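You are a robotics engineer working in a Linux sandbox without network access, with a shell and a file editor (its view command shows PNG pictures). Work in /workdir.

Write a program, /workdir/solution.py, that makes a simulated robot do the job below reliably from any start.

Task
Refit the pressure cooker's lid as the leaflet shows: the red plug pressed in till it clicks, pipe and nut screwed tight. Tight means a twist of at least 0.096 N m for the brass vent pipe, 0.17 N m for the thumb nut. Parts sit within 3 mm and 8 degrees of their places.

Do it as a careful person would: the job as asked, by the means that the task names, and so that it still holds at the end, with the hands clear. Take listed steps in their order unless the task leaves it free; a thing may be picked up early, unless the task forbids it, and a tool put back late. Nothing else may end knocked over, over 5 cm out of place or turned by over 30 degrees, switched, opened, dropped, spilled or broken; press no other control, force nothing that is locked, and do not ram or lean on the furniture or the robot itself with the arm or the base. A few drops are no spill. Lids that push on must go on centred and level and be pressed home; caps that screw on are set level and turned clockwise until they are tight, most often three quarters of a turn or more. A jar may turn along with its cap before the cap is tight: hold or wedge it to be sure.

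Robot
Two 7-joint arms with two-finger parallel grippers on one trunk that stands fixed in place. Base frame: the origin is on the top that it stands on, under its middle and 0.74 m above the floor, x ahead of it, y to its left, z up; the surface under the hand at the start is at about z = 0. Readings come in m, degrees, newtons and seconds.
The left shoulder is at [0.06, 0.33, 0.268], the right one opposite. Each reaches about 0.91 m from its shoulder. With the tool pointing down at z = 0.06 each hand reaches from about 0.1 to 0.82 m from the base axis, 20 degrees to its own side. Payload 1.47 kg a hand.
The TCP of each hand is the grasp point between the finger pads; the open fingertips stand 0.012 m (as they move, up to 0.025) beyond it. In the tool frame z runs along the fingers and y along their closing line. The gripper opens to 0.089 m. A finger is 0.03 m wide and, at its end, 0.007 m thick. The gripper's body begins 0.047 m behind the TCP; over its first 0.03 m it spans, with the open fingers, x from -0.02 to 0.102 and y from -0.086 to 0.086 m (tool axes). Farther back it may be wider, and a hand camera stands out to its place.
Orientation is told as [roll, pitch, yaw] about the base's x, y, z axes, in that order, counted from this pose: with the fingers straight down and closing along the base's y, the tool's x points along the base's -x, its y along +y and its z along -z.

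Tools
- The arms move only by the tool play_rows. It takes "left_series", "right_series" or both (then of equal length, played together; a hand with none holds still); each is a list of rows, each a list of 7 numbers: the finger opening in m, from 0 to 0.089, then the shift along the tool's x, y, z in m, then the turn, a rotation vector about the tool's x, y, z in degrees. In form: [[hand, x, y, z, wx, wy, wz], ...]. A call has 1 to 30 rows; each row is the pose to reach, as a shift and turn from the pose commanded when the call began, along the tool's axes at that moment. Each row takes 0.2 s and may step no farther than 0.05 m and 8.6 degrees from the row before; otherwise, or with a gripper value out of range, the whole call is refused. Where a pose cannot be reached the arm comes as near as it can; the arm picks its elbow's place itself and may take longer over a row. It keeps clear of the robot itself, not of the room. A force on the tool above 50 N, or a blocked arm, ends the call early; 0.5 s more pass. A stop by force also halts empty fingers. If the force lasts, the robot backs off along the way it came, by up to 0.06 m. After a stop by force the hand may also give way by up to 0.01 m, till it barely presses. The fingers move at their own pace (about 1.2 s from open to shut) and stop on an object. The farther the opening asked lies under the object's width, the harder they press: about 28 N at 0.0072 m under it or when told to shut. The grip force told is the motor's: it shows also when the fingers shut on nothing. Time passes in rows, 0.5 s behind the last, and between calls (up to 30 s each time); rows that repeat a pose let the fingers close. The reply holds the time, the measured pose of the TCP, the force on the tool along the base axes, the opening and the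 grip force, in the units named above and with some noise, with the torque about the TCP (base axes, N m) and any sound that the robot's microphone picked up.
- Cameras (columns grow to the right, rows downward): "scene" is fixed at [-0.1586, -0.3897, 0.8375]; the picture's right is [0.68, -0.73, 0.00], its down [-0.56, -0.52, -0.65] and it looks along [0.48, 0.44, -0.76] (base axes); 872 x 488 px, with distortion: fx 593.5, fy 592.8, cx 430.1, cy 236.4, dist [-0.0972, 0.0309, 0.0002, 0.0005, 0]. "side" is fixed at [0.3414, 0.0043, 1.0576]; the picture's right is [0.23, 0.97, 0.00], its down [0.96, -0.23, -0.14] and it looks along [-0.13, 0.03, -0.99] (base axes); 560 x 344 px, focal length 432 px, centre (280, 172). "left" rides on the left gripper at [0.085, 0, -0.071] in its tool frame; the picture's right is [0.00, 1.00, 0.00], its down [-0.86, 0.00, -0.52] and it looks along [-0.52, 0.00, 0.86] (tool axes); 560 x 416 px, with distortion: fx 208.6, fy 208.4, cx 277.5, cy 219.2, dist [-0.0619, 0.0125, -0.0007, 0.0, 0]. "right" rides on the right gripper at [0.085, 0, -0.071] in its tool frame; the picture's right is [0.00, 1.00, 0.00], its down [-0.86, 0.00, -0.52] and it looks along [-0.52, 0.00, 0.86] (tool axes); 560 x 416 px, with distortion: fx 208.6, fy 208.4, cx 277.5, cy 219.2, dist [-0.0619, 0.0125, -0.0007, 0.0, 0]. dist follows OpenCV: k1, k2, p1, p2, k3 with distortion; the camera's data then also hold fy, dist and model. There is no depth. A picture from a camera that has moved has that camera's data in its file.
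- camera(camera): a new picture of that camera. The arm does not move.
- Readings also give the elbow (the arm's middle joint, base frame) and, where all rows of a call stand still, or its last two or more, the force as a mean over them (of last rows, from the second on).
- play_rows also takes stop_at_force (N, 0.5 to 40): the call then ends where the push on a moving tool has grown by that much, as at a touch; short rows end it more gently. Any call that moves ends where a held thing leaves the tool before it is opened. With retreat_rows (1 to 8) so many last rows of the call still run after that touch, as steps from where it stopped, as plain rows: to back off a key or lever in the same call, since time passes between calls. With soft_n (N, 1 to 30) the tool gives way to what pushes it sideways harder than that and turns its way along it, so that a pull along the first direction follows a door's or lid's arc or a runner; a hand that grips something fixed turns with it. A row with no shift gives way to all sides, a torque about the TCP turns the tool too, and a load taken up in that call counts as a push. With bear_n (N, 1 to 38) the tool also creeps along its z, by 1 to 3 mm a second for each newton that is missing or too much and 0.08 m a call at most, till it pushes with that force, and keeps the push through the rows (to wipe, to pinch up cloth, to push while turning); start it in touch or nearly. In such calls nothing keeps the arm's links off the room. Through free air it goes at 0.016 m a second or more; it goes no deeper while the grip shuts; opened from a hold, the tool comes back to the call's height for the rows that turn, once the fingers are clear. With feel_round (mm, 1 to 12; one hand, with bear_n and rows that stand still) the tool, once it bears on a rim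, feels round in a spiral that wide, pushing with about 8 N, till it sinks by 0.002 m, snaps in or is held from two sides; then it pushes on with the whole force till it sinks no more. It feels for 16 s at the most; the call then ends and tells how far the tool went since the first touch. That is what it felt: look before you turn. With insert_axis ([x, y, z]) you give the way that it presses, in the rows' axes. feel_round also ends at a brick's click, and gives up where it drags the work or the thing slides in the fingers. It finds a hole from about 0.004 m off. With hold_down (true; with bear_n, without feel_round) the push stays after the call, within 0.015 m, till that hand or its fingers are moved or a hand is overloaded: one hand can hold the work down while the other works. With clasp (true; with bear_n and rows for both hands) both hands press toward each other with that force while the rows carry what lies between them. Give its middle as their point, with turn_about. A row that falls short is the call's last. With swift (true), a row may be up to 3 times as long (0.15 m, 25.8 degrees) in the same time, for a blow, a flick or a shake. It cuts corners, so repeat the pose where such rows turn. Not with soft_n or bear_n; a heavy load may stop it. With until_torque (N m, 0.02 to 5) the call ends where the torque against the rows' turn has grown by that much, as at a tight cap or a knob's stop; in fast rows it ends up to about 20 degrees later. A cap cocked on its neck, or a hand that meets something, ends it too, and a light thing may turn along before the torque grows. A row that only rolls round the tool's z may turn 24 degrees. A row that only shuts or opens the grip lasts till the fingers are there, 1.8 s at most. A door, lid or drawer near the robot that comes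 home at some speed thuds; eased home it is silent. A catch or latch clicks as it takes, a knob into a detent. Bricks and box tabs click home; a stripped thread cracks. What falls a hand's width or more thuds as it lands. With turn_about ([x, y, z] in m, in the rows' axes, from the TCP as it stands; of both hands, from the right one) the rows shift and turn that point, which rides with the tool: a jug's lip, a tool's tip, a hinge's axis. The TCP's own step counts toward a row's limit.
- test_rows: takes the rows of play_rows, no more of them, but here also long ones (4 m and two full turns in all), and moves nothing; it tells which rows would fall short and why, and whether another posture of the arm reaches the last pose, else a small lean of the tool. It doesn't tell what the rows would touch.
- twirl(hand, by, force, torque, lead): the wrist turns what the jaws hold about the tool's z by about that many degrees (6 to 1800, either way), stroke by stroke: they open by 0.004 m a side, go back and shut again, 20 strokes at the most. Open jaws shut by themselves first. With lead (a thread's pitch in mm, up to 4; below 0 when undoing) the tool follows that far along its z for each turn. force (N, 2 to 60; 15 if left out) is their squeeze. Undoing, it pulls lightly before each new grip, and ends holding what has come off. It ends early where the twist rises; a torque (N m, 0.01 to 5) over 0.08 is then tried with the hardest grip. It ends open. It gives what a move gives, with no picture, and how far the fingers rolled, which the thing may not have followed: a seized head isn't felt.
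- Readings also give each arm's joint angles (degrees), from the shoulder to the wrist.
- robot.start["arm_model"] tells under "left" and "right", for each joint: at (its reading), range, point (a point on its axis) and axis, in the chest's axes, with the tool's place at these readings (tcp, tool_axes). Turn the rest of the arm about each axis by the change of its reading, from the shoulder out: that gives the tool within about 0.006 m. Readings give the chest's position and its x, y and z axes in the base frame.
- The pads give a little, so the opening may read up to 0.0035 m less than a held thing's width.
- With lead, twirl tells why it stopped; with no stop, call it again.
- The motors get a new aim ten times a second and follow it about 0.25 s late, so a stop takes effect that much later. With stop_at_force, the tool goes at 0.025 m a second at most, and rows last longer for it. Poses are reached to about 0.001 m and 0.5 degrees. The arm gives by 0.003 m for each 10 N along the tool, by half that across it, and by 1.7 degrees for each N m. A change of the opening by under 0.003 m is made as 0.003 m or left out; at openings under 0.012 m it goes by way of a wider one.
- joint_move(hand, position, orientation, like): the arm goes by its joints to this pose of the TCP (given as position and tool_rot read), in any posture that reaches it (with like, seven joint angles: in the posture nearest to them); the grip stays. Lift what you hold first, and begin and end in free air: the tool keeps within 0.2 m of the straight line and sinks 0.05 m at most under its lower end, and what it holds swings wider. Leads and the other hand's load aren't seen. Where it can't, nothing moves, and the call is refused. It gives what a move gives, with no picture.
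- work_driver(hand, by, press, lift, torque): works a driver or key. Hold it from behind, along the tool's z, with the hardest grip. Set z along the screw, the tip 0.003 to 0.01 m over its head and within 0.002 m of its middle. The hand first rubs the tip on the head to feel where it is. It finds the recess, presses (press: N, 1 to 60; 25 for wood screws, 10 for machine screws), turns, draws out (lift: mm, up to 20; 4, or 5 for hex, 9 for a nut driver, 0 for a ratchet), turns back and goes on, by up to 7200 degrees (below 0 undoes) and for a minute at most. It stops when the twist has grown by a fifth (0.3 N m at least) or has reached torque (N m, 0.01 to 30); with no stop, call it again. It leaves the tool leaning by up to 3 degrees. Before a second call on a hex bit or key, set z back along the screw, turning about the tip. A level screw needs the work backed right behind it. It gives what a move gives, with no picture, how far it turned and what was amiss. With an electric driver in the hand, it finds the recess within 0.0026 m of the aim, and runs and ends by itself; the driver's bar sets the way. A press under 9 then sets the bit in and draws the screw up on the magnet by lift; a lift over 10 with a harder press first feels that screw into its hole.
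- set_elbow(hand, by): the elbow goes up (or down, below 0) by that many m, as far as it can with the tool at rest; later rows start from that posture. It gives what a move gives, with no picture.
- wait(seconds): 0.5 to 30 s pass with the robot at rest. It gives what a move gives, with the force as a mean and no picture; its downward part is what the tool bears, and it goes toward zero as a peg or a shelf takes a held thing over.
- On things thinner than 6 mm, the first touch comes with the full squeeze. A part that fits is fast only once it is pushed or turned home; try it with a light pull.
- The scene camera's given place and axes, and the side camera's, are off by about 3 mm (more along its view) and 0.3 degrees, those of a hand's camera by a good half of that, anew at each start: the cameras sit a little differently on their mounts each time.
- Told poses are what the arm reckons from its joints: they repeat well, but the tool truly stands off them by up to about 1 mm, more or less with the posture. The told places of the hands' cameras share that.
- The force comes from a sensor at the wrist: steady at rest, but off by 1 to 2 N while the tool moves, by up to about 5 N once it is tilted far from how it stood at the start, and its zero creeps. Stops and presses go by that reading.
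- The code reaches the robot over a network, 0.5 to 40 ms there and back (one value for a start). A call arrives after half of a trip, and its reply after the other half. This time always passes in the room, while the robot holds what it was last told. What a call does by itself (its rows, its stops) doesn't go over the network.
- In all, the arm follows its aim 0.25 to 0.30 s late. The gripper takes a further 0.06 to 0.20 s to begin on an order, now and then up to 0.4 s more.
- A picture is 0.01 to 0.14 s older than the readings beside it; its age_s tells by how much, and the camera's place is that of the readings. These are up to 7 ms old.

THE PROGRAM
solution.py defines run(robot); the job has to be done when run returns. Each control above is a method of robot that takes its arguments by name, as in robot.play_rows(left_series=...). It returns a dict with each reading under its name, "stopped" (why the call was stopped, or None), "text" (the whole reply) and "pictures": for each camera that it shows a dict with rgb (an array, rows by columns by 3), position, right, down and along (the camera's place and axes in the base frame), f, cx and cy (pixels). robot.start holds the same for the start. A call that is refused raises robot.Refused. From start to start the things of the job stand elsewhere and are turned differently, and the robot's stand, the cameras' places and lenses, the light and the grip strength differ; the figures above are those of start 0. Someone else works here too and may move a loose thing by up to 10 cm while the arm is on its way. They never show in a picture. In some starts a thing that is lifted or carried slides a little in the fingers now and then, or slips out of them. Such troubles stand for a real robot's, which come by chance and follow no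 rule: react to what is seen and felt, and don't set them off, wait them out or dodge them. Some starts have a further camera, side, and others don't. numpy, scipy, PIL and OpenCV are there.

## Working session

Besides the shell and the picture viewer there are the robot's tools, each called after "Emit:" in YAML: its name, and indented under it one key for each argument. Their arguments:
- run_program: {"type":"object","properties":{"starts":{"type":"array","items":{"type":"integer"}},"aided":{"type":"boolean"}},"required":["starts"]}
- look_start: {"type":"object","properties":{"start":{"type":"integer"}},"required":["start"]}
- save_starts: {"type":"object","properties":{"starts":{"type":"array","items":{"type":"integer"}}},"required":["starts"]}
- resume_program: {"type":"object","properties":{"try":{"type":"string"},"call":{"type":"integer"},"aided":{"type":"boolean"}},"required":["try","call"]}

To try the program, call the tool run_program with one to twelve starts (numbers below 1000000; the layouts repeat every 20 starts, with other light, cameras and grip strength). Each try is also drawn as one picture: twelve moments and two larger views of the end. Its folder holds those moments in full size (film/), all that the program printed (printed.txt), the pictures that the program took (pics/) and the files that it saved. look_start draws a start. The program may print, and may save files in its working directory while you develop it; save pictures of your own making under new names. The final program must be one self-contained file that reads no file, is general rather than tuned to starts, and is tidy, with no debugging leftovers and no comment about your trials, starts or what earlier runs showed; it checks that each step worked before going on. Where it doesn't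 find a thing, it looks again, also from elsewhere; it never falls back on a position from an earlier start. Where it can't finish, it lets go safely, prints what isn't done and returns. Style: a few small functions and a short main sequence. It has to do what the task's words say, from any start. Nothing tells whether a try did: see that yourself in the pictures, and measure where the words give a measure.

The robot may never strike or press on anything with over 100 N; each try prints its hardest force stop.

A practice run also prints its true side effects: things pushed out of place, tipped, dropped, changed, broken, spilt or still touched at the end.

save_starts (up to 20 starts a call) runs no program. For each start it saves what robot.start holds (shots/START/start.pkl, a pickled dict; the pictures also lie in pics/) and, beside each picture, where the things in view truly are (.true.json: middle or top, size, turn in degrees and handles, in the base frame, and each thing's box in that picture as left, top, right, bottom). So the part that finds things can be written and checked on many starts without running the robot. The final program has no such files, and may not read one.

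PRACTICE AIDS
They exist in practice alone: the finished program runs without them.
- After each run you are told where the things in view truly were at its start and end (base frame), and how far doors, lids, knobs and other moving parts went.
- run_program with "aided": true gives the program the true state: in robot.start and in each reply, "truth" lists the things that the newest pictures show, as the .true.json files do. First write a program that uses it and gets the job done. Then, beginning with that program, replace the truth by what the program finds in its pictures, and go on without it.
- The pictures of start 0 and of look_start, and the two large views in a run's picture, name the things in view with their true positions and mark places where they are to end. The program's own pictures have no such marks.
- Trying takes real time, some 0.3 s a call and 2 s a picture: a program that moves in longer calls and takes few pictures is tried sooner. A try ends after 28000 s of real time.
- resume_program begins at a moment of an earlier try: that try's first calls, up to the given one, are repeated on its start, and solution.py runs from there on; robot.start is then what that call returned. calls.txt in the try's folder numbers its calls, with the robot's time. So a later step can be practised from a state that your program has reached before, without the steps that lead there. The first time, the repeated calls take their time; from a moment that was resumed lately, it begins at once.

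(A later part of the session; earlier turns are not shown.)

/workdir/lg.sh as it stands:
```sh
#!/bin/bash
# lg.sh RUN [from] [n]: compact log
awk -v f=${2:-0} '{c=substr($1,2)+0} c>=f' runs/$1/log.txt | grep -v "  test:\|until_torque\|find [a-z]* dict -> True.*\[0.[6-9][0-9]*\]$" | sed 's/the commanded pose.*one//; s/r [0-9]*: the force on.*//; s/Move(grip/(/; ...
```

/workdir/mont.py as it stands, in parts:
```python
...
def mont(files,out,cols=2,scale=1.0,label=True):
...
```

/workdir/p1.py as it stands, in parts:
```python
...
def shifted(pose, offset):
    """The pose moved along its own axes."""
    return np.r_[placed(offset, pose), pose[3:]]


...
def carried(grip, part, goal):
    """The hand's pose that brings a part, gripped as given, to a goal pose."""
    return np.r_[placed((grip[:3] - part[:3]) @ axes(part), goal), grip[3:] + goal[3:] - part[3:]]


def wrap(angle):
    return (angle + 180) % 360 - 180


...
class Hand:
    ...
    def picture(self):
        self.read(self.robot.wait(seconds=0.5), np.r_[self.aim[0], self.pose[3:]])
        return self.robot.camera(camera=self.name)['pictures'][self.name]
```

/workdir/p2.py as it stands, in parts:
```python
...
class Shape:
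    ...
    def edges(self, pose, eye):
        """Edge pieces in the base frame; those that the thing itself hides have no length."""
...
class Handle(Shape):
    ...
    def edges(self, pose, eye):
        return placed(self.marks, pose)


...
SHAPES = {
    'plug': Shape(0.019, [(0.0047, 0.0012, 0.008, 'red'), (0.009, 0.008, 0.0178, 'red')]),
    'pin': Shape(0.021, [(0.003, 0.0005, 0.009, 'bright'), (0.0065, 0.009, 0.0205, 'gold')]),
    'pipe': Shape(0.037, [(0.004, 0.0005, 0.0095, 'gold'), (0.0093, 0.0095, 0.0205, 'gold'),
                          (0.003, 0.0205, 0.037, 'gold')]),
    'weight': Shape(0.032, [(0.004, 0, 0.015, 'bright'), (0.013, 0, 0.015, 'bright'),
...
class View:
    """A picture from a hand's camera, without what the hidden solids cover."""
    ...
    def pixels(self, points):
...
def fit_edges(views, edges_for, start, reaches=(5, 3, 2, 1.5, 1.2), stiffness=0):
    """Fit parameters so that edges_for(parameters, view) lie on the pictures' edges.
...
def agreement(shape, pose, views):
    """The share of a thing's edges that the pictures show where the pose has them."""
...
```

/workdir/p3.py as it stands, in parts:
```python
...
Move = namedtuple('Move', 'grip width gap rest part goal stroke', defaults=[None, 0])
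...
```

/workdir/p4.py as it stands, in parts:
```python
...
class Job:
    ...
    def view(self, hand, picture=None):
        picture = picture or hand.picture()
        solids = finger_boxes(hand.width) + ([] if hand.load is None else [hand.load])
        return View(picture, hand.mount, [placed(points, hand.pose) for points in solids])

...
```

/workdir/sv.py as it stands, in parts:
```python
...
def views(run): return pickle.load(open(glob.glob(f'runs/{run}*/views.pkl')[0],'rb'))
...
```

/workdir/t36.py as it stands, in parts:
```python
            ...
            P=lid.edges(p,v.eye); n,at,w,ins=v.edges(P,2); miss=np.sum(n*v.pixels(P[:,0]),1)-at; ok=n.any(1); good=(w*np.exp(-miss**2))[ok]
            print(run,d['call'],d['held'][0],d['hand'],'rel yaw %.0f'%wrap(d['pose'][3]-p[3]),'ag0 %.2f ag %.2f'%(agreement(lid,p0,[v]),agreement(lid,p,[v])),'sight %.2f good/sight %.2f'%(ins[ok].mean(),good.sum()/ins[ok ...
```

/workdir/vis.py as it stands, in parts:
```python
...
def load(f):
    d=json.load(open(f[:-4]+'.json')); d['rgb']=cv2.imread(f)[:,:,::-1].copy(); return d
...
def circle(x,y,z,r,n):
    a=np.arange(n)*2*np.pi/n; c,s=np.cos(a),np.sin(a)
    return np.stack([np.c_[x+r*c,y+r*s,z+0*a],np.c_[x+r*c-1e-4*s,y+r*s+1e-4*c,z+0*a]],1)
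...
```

```bash
cd /workdir && cat sv.py rp.py
```

```text
"""sv.py RUN calls... : crops of stored views about the tool's target, with the believed things drawn in"""
import sys,glob,pickle
exec(open('p1.py').read()+open('p2.py').read()+open('p3.py').read())
from mont import mont
def views(run): return pickle.load(open(glob.glob(f'runs/{run}*/views.pkl')[0],'rb'))
def mk(d):
    return View(d['picture'],np.zeros(6) if d['mount'] is None else d['mount'],[placed(p,d['pose']) for p in finger_boxes(d['width'])+([] if d['load'] is None else [d['load']])])
def crop(v,c=(280,219),r=110,sc=2.5,lines=(),gamma=.7):
    im=cv2.copyMakeBorder(v.picture['rgb'][:,:,::-1],r,r,r,r,cv2.BORDER_CONSTANT)
    x,y=int(np.clip(c[0],0,559)),int(np.clip(c[1],0,415))
    im=cv2.resize(im[y:y+2*r,x:x+2*r],None,fx=sc,fy=sc,interpolation=cv2.INTER_CUBIC); im=np.uint8(255*(im/255.)**gamma)
    for P in lines:
        for u in (v.pixels(P)-[x-r,y-r]+.5)*sc-.5: cv2.circle(im,(int(round(u[0])),int(round(u[1]))),1,(0,255,0),-1)
    return im
if __name__=='__main__':
    D=views(sys.argv[1]); o=[]
    print([d['call'] for d in D])
    for c in sys.argv[2:]:
        d=min(D,key=lambda d:abs(d['call']-int(c))); im=crop(mk(d)); cv2.putText(im,str(d['call']),(5,20),0,.7,(0,255,255),2); o.append(im)
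    mont(o,'v/a.png',3)
"""offline replay helpers: state(run, call) -> job with fake robot"""
import sys,glob,pickle
exec(open('p1.py').read()+open('p2.py').read()+open('p3.py').read()+open('p4.py').read())
from mont import mont
np.set_printoptions(precision=4, suppress=True, linewidth=200)
def views(run): return pickle.load(open(glob.glob(f'runs/{run}/views.pkl')[0],'rb'))
def mk(d):
    return View(d['picture'],np.zeros(6) if d['mount'] is None else d['mount'],[placed(p,d['pose']) for p in finger_boxes(d['width'])+([] if d['load'] is None else [d['load']])])
class Fake:
    class Refused(Exception): pass
    def __init__(s,st): s.start=st
def state(run,call):
    D=views(run); s=int(run.split('start')[1])%20
    job=Job(Fake(pickle.load(open(f'shots/{s}/start.pkl','rb'))))
    job.table.bare[:]=False
    job.table.learn(mk(d) for d in D if d['call']<=call and (d['pose'][2]>.2))
    last=[d for d in D if d['call']<=call][-1]
    nxt=[d for d in D if d['call']>call]
    src=nxt[0] if nxt else last
    job.table.things.update(src['things']); job.table.seated.extend(src['seated'])
    for d in D:
        if d['call']<=call:
            for n,p in d['things'].items(): job.table.bare|=footprint(placed(job.table.shapes[n].points,p),.012)
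    return job
def hmap(job,name=None,sc=2):
    h=job.table.heights(name)
    im=cv2.applyColorMap(np.uint8(np.clip(np.sqrt(h/.15),0,1)*255),cv2.COLORMAP_JET); im[h==0]=255
    for n,p in job.table.things.items():
        c=cells(p[:3]); cv2.putText(im,n[:3],(int(c[1]),int(c[0])),0,.3,(0,0,0)) if 0 else cv2.circle(im,(int(c[1]),int(c[0])),2,(0,0,0),-1)
    return cv2.resize(im[::-1,::-1],None,fx=sc,fy=sc,interpolation=cv2.INTER_NEAREST)
```

```bash
cd /workdir && cat > t40.py <<'E'
import sys,glob,pickle,numpy as np
D=pickle.load(open(glob.glob(f'runs/{sys.argv[1]}/views.pkl')[0],'rb'))
last={}
for d in D:
    for n in sys.argv[2:]:
        t=(d['truth'] or {}).get(n)
        if t:
            v=(round(t['centre'][0]*1e3),round(t['centre'][1]*1e3),round(t['foot_top_z'][0]*1e3),round(t['yaw']),round(t['tilt']))
            if last.get(n)!=v: print(d['call'],d['hand'],n,v)
            last[n]=v
E
python3 t40.py 030_start13 pin lid | head -70; tail -5 runs/030_start13/calls.txt; ls runs/030_start13; cat runs/030_start13/printed.txt | tail -30
```

```text
8 left pin (266, 59, 0, -176, 0)
8 left lid (226, -117, 0, -74, 0)
109 left lid (225, -117, 0, -74, 0)
119 left pin (246, -74, 103, 168, 1)
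137 left pin (246, -74, 27, 168, 0)
137 left lid (226, -117, 0, -75, 0)
282 left pin (242, -65, 27, 168, 0)
282 left lid (222, -108, 0, -75, 0)
315 left pin (261, -52, 24, 23, 90)
315 left lid (219, -103, 0, -76, 0)
433 left pin (263, -54, 24, 22, 90)
433 left lid (220, -104, 0, -77, 0)
1319 1883.5 s play_rows
1320 1884.5 s wait
1321 1884.5 s camera
1322 1897.5 s play_rows
1323 1898.6 s joint_move
calls.txt
film
film.png
log.txt
pics
printed.txt
solution.py
views.pkl
Setback: the left hand did not get through: stopped in row 2 (left hand): the held thing left the tool; the commanded pose is now the measured one
Setback: the pipe does not go into its seat
Setback: the right hand did not get through: stopped in row 18 (right hand): the held thing left the tool; the commanded pose is now the measured one
Setback: the fingers met something at the handle
Setback: the right hand did not get through: stopped in row 4 (right hand): the held thing left the tool; the commanded pose is now the measured one
Setback: the right hand did not get through: stopped in row 20 (right hand): the held thing left the tool; the commanded pose is now the measured one
Setback: the right hand did not get through: stopped in row 2 (right hand): the held thing left the tool; the commanded pose is now the measured one
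Setback: the right hand did not get through: stopped in row 2 (right hand): the held thing left the tool; the commanded pose is now the measured one
Setback: the right hand did not get through: stopped in row 2 (right hand): the held thing left the tool; the commanded pose is now the measured one
Setback: the right hand did not get through: stopped in row 1 (right hand): the held thing left the tool; the commanded pose is now the measured one
Not done: handle, nut.
END calls 1323 tests 141 t 1899 real 2934 cpu 166
```

```bash
cd /workdir && W=200 ./lg.sh 030_start13 130 45; sed -n 296,316p runs/030_start13/calls.txt; ls runs/030_start13/film; python3 sv.py 030_start13 282 291 295 315 319 362
```

```text
c130 t227 fit pin 
c132 t227 plan pipe False -> (L ([280.3 169.3 28.0 158.6 0] w19/33 goal[250.0 60.0 9.3 35.1 90] 0)) 
c137 t233 find pipe list -> True [282.4 168.6 9.3 -21.5 90] <pipe 286 168 f0 y-20 t90> [0.72]
c146 t244 pick L pipe -> ([279.0 170.3 27.9 158.7 0] w19/33 goal[250.0 60.0 9.3 35.1 90] 0) w 0.0185
c151 t250      {'stop_at_force': 4} [246.7  57.8  27.9] -144.6 F [-0.3, -0.1, 0.0] Mz 0.01 gap 0.0185 
c153 t252 put_down 
c155 t252 plan pipe False -> (L ([271.3 75.0 29.6 35.1 50] w6/26 goal[250.0 60.0 18.5 215.1 0] 0)) 
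c162 t262 find pipe list -> True [250.0 60.6 9.3 33.9 90] <pipe 253 62 f-2 y-54 t90> [0.73]
c169 t270      {} [319.8 107.3  87.6] 33.8 F [0.1, 0.4, -0.4] Mz 0.02 gap 0.0 r 2: the held thing left the tool; the c
c169 t270 SETBACK the left hand did not get through: stopped in row 2 (left hand): the held thing left the tool;  (0.0, 0.0)
c197 t312 find pipe dict -> True [308.0 96.8 9.3 34.8 90] <pipe 311 98 f-2 y-55 t90> [0.74, 0.0, 0.0, 0.0]
c202 t329 plan pipe False -> (L ([308.0 96.8 28.0 124.8 0] w37/51 goal[250.0 60.0 9.3 35.1 90] 0)) 
c208 t338 find pipe list -> True [307.9 96.9 9.3 34.0 90] <pipe 311 98 f-2 y-55 t90> [0.76]
c216 t347 pick L pipe -> ([308.1 96.7 28.0 123.9 -0] w37/51 goal[250.0 60.0 9.3 35.1 90] 0) w 0.0367
c221 t353      {'stop_at_force': 4} [249.7  59.6  27.7] 125.3 F [0.1, 0.2, -0.1] Mz 0.0 gap 0.0367 
c223 t355 put_down 
c225 t355 plan pipe False -> (L ([271.3 75.0 29.6 35.1 50] w6/26 goal[250.0 60.0 18.5 215.1 0] 0)) 
c231 t362 find pipe list -> True [248.2 58.3 9.3 38.0 90] <pipe 250 60 f-2 y-54 t90> [0.74]
c241 t374 pick L pipe -> ([268.9 74.0 29.4 38.0 50] w6/26 goal[250.0 60.0 18.5 215.1 0] 0) w 0.0067
c249 t386 put_down 
c251 t386 plan pipe False -> (L ([250.0 60.0 36.5 125.1 0] w19/33 goal[225.3 -117.1 51.5 290.3 0] 180)) 
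c257 t393 find pipe list -> True [249.6 59.0 18.5 215.1 0] <pipe 251 60 f0 y47 t0> [0.8]
c266 t404 pick L pipe -> ([249.4 59.7 36.5 125.4 0] w19/33 goal[225.3 -117.1 51.5 290.3 0] 180) w 0.0187
c270 t408 sight_lid L View -> True [225.0 -117.4 13.2 -75.1 0] <lid 226 -117 f0 y-75 t0> agree 0.78
c270 t408 aim -> [223.4 -117.0 69.5 200.6 0] <pipe 225 -117 f105 y122 t0>[225.5 -116.9 125.5 290.2 -0] off [-1.   0.6]
c275 t414      {'stop_at_force': 3} [ 223.3 -117.6   74.8] -159.5 F [-0.1, 0.4, 0.1] Mz -0.01 gap 0.0185 
c276 t416      {'bear_n': 6} [ 224.  -118.3   74.9] -159.6 F [-1.0, 0.8, 5.9] Mz -0.01 gap 0.0185 
c277 t433      {'bear_n': 7, 'feel_round': 3} [ 224.4 -115.9   71.6] -159.6 F [0.9, -2.8, 4.8] Mz 0.0 gap 0.0187 
c279 t435 insert [223.4 -117.0 69.5 200.6 0] -> False [224.8 -115.9 146.5 200.4 0]
c291 t448 find lid list -> True [220.5 -108.6 13.2 -75.7 0] <lid 222 -108 f0 y-75 t0> [0.86]
c291 t448 sight_lid L View -> False [220.5 -108.6 13.2 -75.7 0] <lid 222 -108 f0 y-75 t0> agree 0.79
c295 t458 sight_lid L View -> True [220.4 -108.7 13.2 -75.8 0] <lid 222 -108 f0 y-75 t0> agree 0.78
c295 t458 aim -> [219.2 -108.5 69.5 200.6 0] <pipe 221 -109 f106 y121 t0>[221.2 -109.0 126.5 290.1 0] off [-0.6  0.4]
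c300 t463      {'stop_at_force': 3} [ 218.9 -108.1   74.6] -159.5 F [-0.3, 0.6, -0.2] Mz 0.0 gap 0.0187 
c301 t466      {'bear_n': 6} [ 219.4 -109.3   74.6] -159.6 F [-0.5, 1.9, 6.0] Mz -0.01 gap 0.0187 
c302 t483      {'bear_n': 7, 'feel_round': 3} [ 220.2 -107.4   71.3] -160.1 F [0.5, -2.8, 5.0] Mz 0.01 gap 0.0187 
c304 t484 insert [219.2 -108.5 69.5 200.6 0] -> False [220.0 -106.6 144.4 200.3 1]
c304 t484 SETBACK the pipe does not go into its seat (0.0187, 0.0)
c309 t490      {'stop_at_force': 4} [248.5  60.6  40.4] -144.6 F [-0.6, 0.6, 0.9] Mz 0.0 gap 0.0187 
c311 t492 put_down 
c344 t551 plan pipe False -> (L ([246.7 60.9 36.5 124.8 0] w19/33 goal[218.0 -103.3 51.5 380.0 0] 180)) 
c350 t559 find pipe list -> True [247.6 59.9 18.5 304.8 0] <pipe 249 61 f0 y136 t0> [0.8]
c358 t569 pick L pipe -> ([247.6 59.6 36.4 124.7 0] w19/33 goal[218.0 -103.3 51.5 380.0 0] 180) w 0.0187
c362 t573 sight_lid L View -> True [217.8 -103.3 13.2 -76.7 0] <lid 219 -103 f0 y-76 t0> agree 0.72
c362 t573 aim -> [218.6 -102.6 69.4 199.9 0] <pipe 218 -103 f107 y-149 t2>[217.7 -102.9 125.7 379.8 0] off [1.1 0.6]
296 459.3 s play_rows
297 460.4 s play_rows
298 461.4 s play_rows
299 462.3 s play_rows
300 463.3 s play_rows
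301 465.8 s play_rows
302 482.6 s play_rows
303 483.6 s play_rows
304 484.4 s play_rows
305 484.5 s test_rows
306 486.5 s play_rows
307 487.2 s play_rows
308 488.1 s play_rows
309 489.6 s play_rows
310 490.7 s play_rows
311 491.6 s play_rows
312 492.4 s play_rows
313 495.0 s play_rows
314 496.0 s wait
315 496.0 s camera
316 499.0 s play_rows
00_0s.png
01_47s.png
02_98s.png
03_190s.png
04_299s.png
05_433s.png
06_676s.png
07_884s.png
08_1095s.png
09_1353s.png
10_1580s.png
11_1899s.png
[0, 0, 8, 12, 16, 20, 28, 32, 36, 40, 43, 46, 49, 56, 59, 62, 73, 85, 109, 119, 137, 162, 174, 177, 180, 183, 188, 191, 194, 197, 208, 231, 257, 270, 282, 285, 288, 291, 295, 315, 318, 321, 324, 330, 333, 336, 339, 350, 362, 433, 447, 474, 500, 517, 520, 523, 526, 532, 535, 538, 541, 553, 561, 564, 567, 570, 575, 578, 581, 584, 595, 623, 639, 642, 645, 648, 653, 656, 659, 662, 675, 705, 733, 760, 789, 816, 831, 834, 837, 840, 845, 848, 851, 854, 867, 897, 926, 955, 970, 973, 976, 979, 985, 988, 991, 994, 1007, 1033, 1062, 1083, 1086, 1089, 1092, 1097, 1100, 1103, 1106, 1119, 1147, 1176, 1203, 1232, 1247, 1250, 1253, 1256, 1263, 1266, 1269, 1272, 1284, 1296, 1299, 1302, 1305, 1312, 1315, 1318, 1321]
```

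View /workdir/v/a.png

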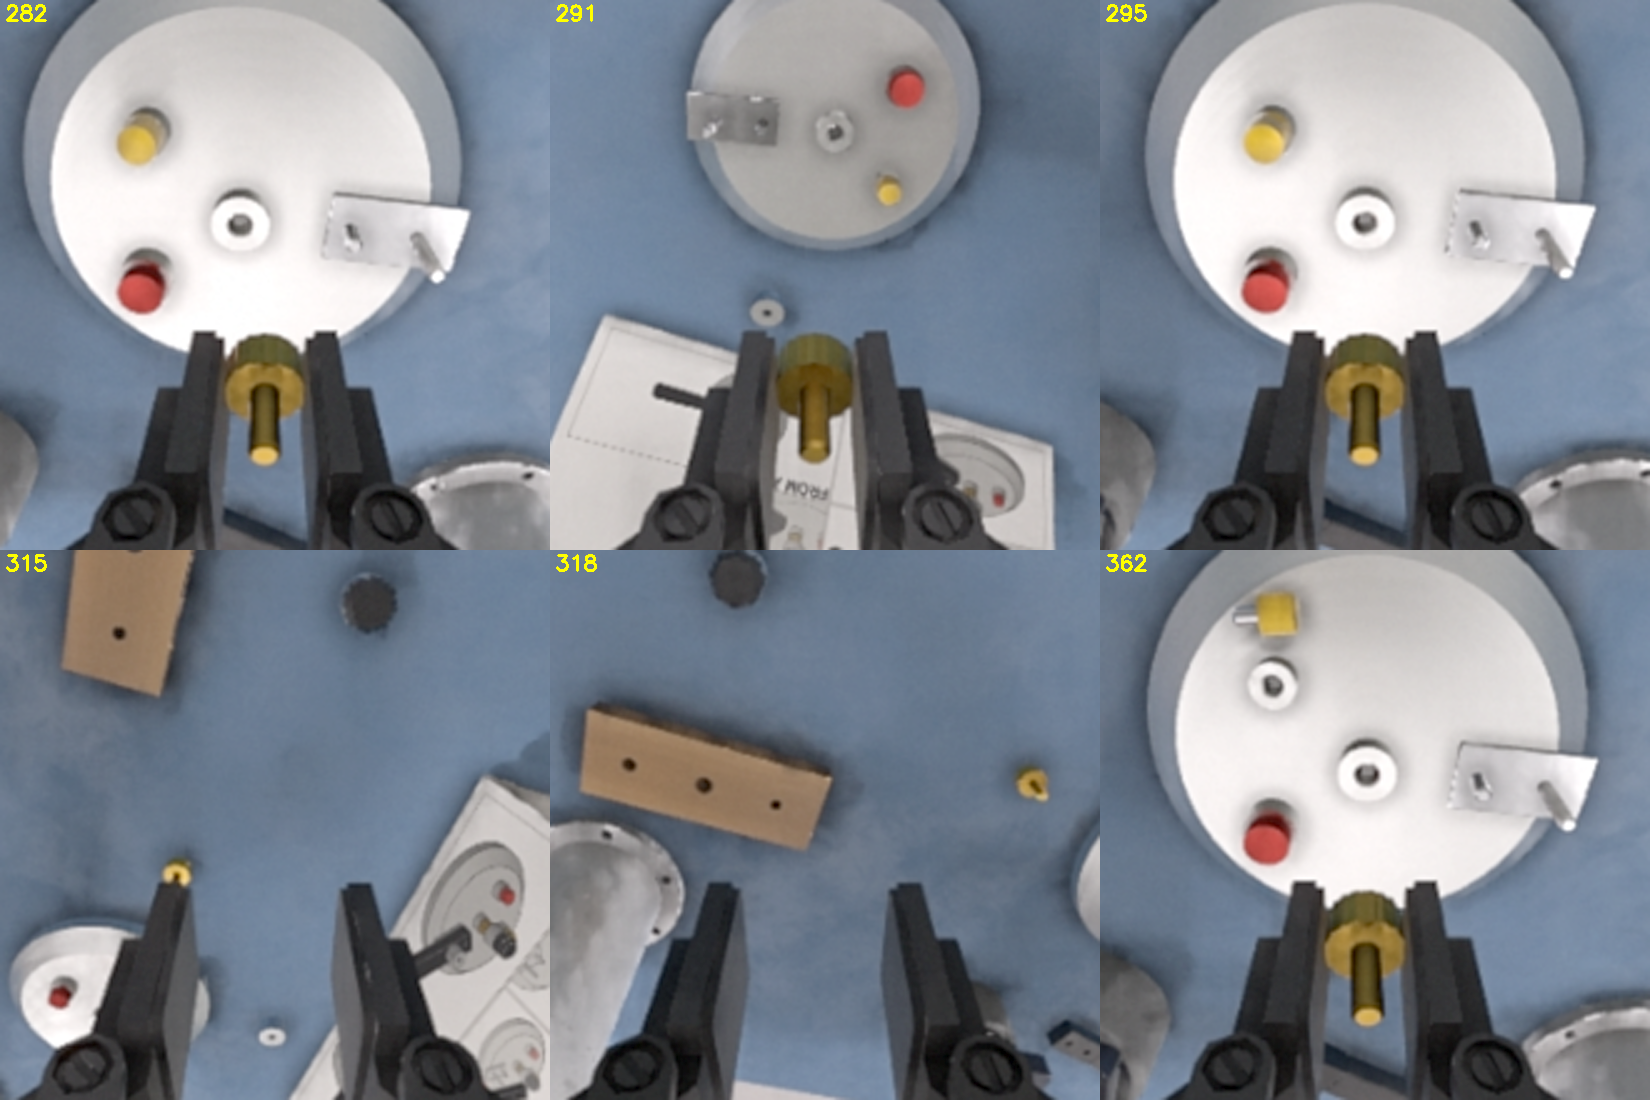

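```bash
cd /workdir && cat t38.py; python3 - <<'E'
import pickle,glob
D=pickle.load(open('runs/030_start13/views.pkl','rb'))
d=[d for d in D if d['call']==270][0]
print(d['truth']['pipe']); print(d['held'])
E
```

```text
"""held offsets: measured along/across vs true offset in hand frame (minus the lid's measured error)"""
from rp import *
for f in sorted(glob.glob('runs/02[3-9]_*/views.pkl')+glob.glob('runs/03*/views.pkl')):
    run=f.split('/')[1]
    for d in views(run):
        if d['load'] is not None and d['pose'][2]<.2 and 'lid' in d['things'] and d['held'] and d['held'][0] in (d['truth'] or {}) and 'lid' in d['truth']:
            n,m=d['held']; m=Move(*m[:len(Move._fields)]); 
            if m.grip.shape!=(5,) or m.part.shape!=(5,): continue
            e=carried(m.part,m.grip,d['pose']); t=d['truth'][n]; v=View(d['picture'],d['mount'])
            lid=refine(Lid(d['seated']),[mk(d)],d['things']['lid']); le=np.r_[lid[:2]-d['truth']['lid']['centre'][:2],0]
            o=offset(SHAPES[n],v,e,d['pose'],(.0032 if n=='handle' else .012,.0016))
            print(run,d['call'],n.ljust(6),d['hand'][0],'meas',(o*1e3).round(1),'true',((np.array(t['centre'])+le-e[:3])@axes(d['pose'])*1e3).round(1),'tilt',t['tilt'],'w %.1f'%(d['width']*1e3))
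{'name': 'brass vent pipe', 'centre': [0.225, -0.117, 0.123], 'size': [0.019, 0.019, 0.037], 'yaw': 122.0, 'tilt': 0, 'foot_top_z': [0.105, 0.142]}
('pipe', (array([2.494e-01, 5.970e-02, 3.650e-02, 1.254e+02, 0.000e+00]), 0.0186, np.float64(0.0326), array([2.50000000e-01, 6.00000000e-02, 1.85000000e-02, 2.15100037e+02,
       0.00000000e+00]), array([2.49593530e-01, 5.90052430e-02, 1.85000000e-02, 2.15100037e+02,
       0.00000000e+00]), array([ 2.25292018e-01, -1.17111163e-01,  5.15000000e-02,  2.90269189e+02,
        0.00000000e+00]), 180))
```

```bash
cd /workdir && sed -i "s#glob.glob('runs/02\[3-9\]_\*/views.pkl')+##" t38.py && time python3 t38.py > v/t38.txt; wc -l v/t38.txt; awk '{print}' v/t38.txt | sed 's/030_start//' | sort -k3,3 -s | cut -c1-120
```

```text
66 v/t38.txt
11 445 handle l meas [0.4 1.5] true [ 2.   1.2 -0.1] tilt 0 w 28.1
14 530 handle r meas [0.6 1.4] true [-1.1  0.7  0.3] tilt 0 w 28.2
16 309 handle r meas [ 1.  -0.7] true [-0.2  0.4  0.2] tilt 0 w 28.0
17 431 handle l meas [-3.4  0.2] true [-1.1 -0.2  0.5] tilt 1 w 28.1
18 628 handle r meas [ 0.8 -1.2] true [ 0.2 -1.2 -0. ] tilt 0 w 28.0
19 291 handle r meas [ 1.4 -0.9] true [ 1.7 -0.4 -0. ] tilt 0 w 28.1
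4 348 handle r meas [1.3 0.6] true [-1.1  1.  -3.2] tilt 4 w 27.9
4 359 handle r meas [2.1 0.6] true [-1.2  0.4 -5.7] tilt 8 w 27.9
4 466 handle r meas [ 2.4 -0. ] true [-0.5 -0.5 -2.9] tilt 4 w 27.9
4 476 handle r meas [2.1 0. ] true [ 0.1  0.2 -2.7] tilt 4 w 27.9
5 345 handle l meas [ 1.9 -0.5] true [ 0.2 -0.8 -1.9] tilt 2 w 28.0
5 357 handle l meas [0.2 0.3] true [ 1.2 -0.1 -5.3] tilt 6 w 28.0
5 422 handle l meas [ 2.4 -0.5] true [ 2.4 -0.5 -0.1] tilt 0 w 28.0
11 472 nut    r meas [-1.   0.3] true [-0.7 -0.4  0.5] tilt 0 w 24.0
14 552 nut    r meas [0.8 0.6] true [0.3 0.3 0.4] tilt 0 w 25.0
16 334 nut    r meas [-0.3 -1.5] true [-0.6 -2.3  0.3] tilt 1 w 24.4
17 462 nut    r meas [0.8 0.1] true [ 1.6  0.5 -1.4] tilt 0 w 24.0
18 655 nut    r meas [-1.2 -0.6] true [-1.8 -0.4  0.7] tilt 0 w 24.8
19 318 nut    r meas [-2.2 -0. ] true [-2.1 -0.8 -0.3] tilt 1 w 24.8
4 505 nut    r meas [2.2 0.7] true [1.9 0.3 0.3] tilt 0 w 24.8
5 452 nut    r meas [ 2.3 -1.4] true [ 1.  -0.8 -0.2] tilt 1 w 24.8
11 151 pin    l meas [-0.4  0.3] true [0.5 0.7 0.4] tilt 3 w 13.2
13 119 pin    l meas [0.5 1.6] true [0.4 0.9 0.4] tilt 1 w 12.7
14 203 pin    l meas [-9.1  0.6] true [0.1 0.2 0.4] tilt 1 w 12.8
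14 259 pin    l meas [-9.4  0.4] true [ 1.5 -0.  -1.9] tilt 0 w 12.8
14 317 pin    l meas [-0.4 -0.8] true [ 0.  -0.3 -0.1] tilt 1 w 12.8
15 158 pin    l meas [ 0.4 -0.6] true [ 0.3 -0.4 -0.2] tilt 3 w 13.3
16 115 pin    r meas [ 0.1 -1.2] true [-0.2 -1.4  0.1] tilt 3 w 13.2
17 250 pin    l meas [ 0.1 -0.9] true [0.  0.4 0.4] tilt 2 w 12.7
18 236 pin    l meas [-0.9  0.7] true [ 0.5  1.2 -0.5] tilt 4 w 13.1
19 118 pin    r meas [-0.2 -1.6] true [-0.5 -0.4 -0.1] tilt 3 w 13.2
4 122 pin    r meas [-0.2  0.1] true [-1.2  0.6  0.1] tilt 2 w 13.2
5 116 pin    r meas [-0.9  1.4] true [-0.7  1.3 -0.4] tilt 1 w 13.2
11 303 pipe   l meas [0.5 0.7] true [0.5 0.5 0. ] tilt 2 w 18.8
13 270 pipe   l meas [-1.   0.6] true [ 1.6 -0.1 -2.5] tilt 0 w 18.5
13 282 pipe   l meas [-0.5  0.8] true [ 2.2  5.1 -1.7] tilt 0 w 18.7
13 295 pipe   l meas [-0.6  0.4] true [ 1.9  0.1 -2.5] tilt 0 w 18.7
13 362 pipe   l meas [1.1 0.6] true [1.  0.1 0.3] tilt 2 w 18.7
14 369 pipe   l meas [-0.8 -1. ] true [-0.4 -1.  -0.1] tilt 0 w 18.9
15 246 pipe   l meas [-0.2  1. ] true [ 0.7 -0.2 -0.5] tilt 6 w 19.2
16 192 pipe   l meas [0.7 0.3] true [2.3 0.5 0.5] tilt 0 w 18.8
17 323 pipe   l meas [-1.1 -1.1] true [-0.  -1.   0.1] tilt 2 w 18.7
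18 466 pipe   l meas [0.8 1. ] true [ 2.3  1.2 -0.1] tilt 2 w 18.9
19 173 pipe   l meas [-1.4  0.7] true [-0.2 -0.7 -0.4] tilt 1 w 18.8
4 242 pipe   r meas [1.1 1.1] true [1.4 0.5 0.8] tilt 1 w 18.9
5 230 pipe   l meas [-0.6 -0.6] true [-0.2 -1.   0.6] tilt 0 w 18.8
11 81 plug   l meas [0.6 0.1] true [ 1.9  1.4 -0.2] tilt 1 w 17.6
13 85 plug   r meas [-0.4  0.7] true [ 0.6 -0.1  0. ] tilt 0 w 17.5
14 79 plug   l meas [-0.6  1.6] true [ 0.9  0.9 -0.1] tilt 0 w 17.3
15 125 plug   l meas [-0.2 -0.1] true [1.7 1.2 0.1] tilt 0 w 17.8
16 84 plug   r meas [ 0.2 -0.5] true [0.8 0.6 0.8] tilt 1 w 17.1
17 81 plug   l meas [-0.  -1.8] true [ 0.6 -1.8  0.1] tilt 1 w 17.3
18 128 plug   l meas [-0.   1.3] true [0.8 2.1 0.3] tilt 2 w 17.6
19 83 plug   l meas [-0.7  0.7] true [-0.6  1.2  0.3] tilt 0 w 17.5
4 83 plug   l meas [-0.4 -0. ] true [ 0.6 -0.3 -0. ] tilt 0 w 17.6
5 79 plug   l meas [ 1.4 -1.4] true [ 2.  -0.1  0.2] tilt 0 w 17.6
11 386 weight l meas [-0.8  0.9] true [-0.4  0.7 -0.4] tilt 0 w 30.0
13 447 weight l meas [-1.8  0.8] true [-0.8  0.4 -1.6] tilt 0 w 29.5
14 453 weight l meas [0.4 0.2] true [ 1.4 -0.1 -0.1] tilt 0 w 29.4
15 330 weight l meas [-0.7  1.5] true [-0.2  1.6 -0.4] tilt 0 w 29.6
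16 276 weight l meas [-0.1 -0.1] true [ 1.  -0.2  0.1] tilt 0 w 30.0
17 405 weight l meas [-0.5 -0.3] true [-0.6 -0.4 -0.3] tilt 0 w 29.5
18 549 weight l meas [-0.8  1.4] true [-0.9  1.3  0.3] tilt 0 w 29.6
19 257 weight l meas [-1.2  1. ] true [-0.9  1.9 -0.1] tilt 0 w 29.7
4 320 weight r meas [-0.4  0.9] true [-0.5  0.8 -0.4] tilt 0 w 29.6
5 316 weight l meas [-0.1 -1.4] true [-0.4 -1.5 -0.2] tilt 0 w 30.0
real	1m5.645s
user	1m4.998s
sys	0m0.688s
```

```bash
cd /workdir && cat > t41.py <<'E'
"""handle droop fit"""
from rp import *
ims=[]
for f in sorted(glob.glob('runs/03*/views.pkl')):
    run=f.split('/')[1]
    for d in views(run):
        if d['load'] is not None and d['pose'][2]<.2 and 'lid' in d['things'] and d['held'] and d['held'][0]=='handle' and 'handle' in (d['truth'] or {}):
            n,m=d['held']; m=Move(*m); sh=SHAPES[n]
            e=carried(m.part,m.grip,d['pose']); t=d['truth'][n]; v=View(d['picture'],d['mount'])
            piv=shifted(e,[-.05,0,0])
            def posed(x):
                g=shifted(piv,[x[0],x[1],0]); g[4]=x[2]*1e3
                return carried(e,piv,g)
            start=max(product(np.arange(-.0032,.0033,.0008),np.arange(-.0016,.0017,.0008),np.arange(0,.0101,.002)),key=lambda x:agreement(sh,posed(x),[v]))
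            x=fit_edges([v],lambda x,view:sh.edges(posed(x),view.eye),start,(2,1.5))
            print(run,d['call'],'rel yaw %.0f'%wrap(e[3]-d['pose'][3]),(np.array(start)*1e3).round(1),(x*1e3).round(1),'tilt',t['tilt'],'ag %.2f'%agreement(sh,posed(x),[v]))
            im=v.picture['rgb'][:,:,::-1].copy(); im=np.uint8(255*(im/255.)**.6)
            for u in v.pixels(sh.edges(posed(x),v.eye)[:,0]): cv2.circle(im,(int(round(u[0])),int(round(u[1]))),0,(0,255,0),-1)
            ims.append(im[:,140:420])
mont(ims,'v/a.png',7)
E
time python3 t41.py; python3 t40.py 030_start4 lid;  python3 t40.py 030_start5 lid
```

```text
030_start11 445 rel yaw -180 [-0.  -1.6  0. ] [-0.4 -1.5  0.2] tilt 0 ag 0.57
030_start14 530 rel yaw 0 [-1.6  0.8  4. ] [-1.3  0.9  3.7] tilt 0 ag 0.58
030_start16 309 rel yaw -0 [ 0.8 -0.8  0. ] [ 0.4 -0.7  1. ] tilt 0 ag 0.66
030_start17 431 rel yaw -180 [2.4 0.  4. ] [2.2 0.  3.8] tilt 1 ag 0.52
030_start18 628 rel yaw -0 [-0.  0.  2.] [-0.5 -0.4  2.6] tilt 0 ag 0.59
030_start19 291 rel yaw 0 [ 1.6 -0.8  2. ] [ 1.4 -0.8  1.8] tilt 0 ag 0.66
030_start4 348 rel yaw -0 [-0.8  0.8  4. ] [-1.   1.2  4.6] tilt 4 ag 0.61
030_start4 359 rel yaw -0 [-0.8  1.6  8. ] [-0.4  1.5  7.9] tilt 8 ag 0.64
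030_start4 466 rel yaw 0 [-1.6  0.   8. ] [-1.2 -0.2  7.1] tilt 4 ag 0.61
030_start4 476 rel yaw 0 [-1.6  0.   8. ] [-1.7 -0.1  7.5] tilt 4 ag 0.62
030_start5 345 rel yaw -0 [ 0.8 -0.8  6. ] [ 1.1 -0.8  5.2] tilt 2 ag 0.63
030_start5 357 rel yaw -0 [ 1.6 -0.8 10. ] [ 1.9 -0.8  9.5] tilt 6 ag 0.66
030_start5 422 rel yaw 0 [ 2.4 -0.8  4. ] [ 2.3 -0.8  3.8] tilt 0 ag 0.60
8 left lid (393, -110, 0, -145, 0)
109 right lid (394, -111, 0, -145, 0)
145 left lid (396, -110, 0, -145, 0)
310 right lid (394, -108, 0, -161, 0)
336 right lid (394, -107, 0, -161, 0)
359 right lid (393, -107, 0, -161, 0)
376 right lid (392, -108, 0, -161, 0)
476 right lid (391, -108, 0, -161, 0)
491 right lid (389, -108, 0, -161, 0)
8 left lid (339, 82, 0, 83, 0)
104 right lid (339, 81, 0, 83, 0)
138 left lid (339, 81, 0, 82, 0)
305 left lid (338, 78, 0, 69, 0)
357 left lid (333, 82, 0, 68, 0)
377 left lid (328, 89, 0, 70, 0)
real	0m5.356s
user	0m5.275s
sys	0m0.259s
```

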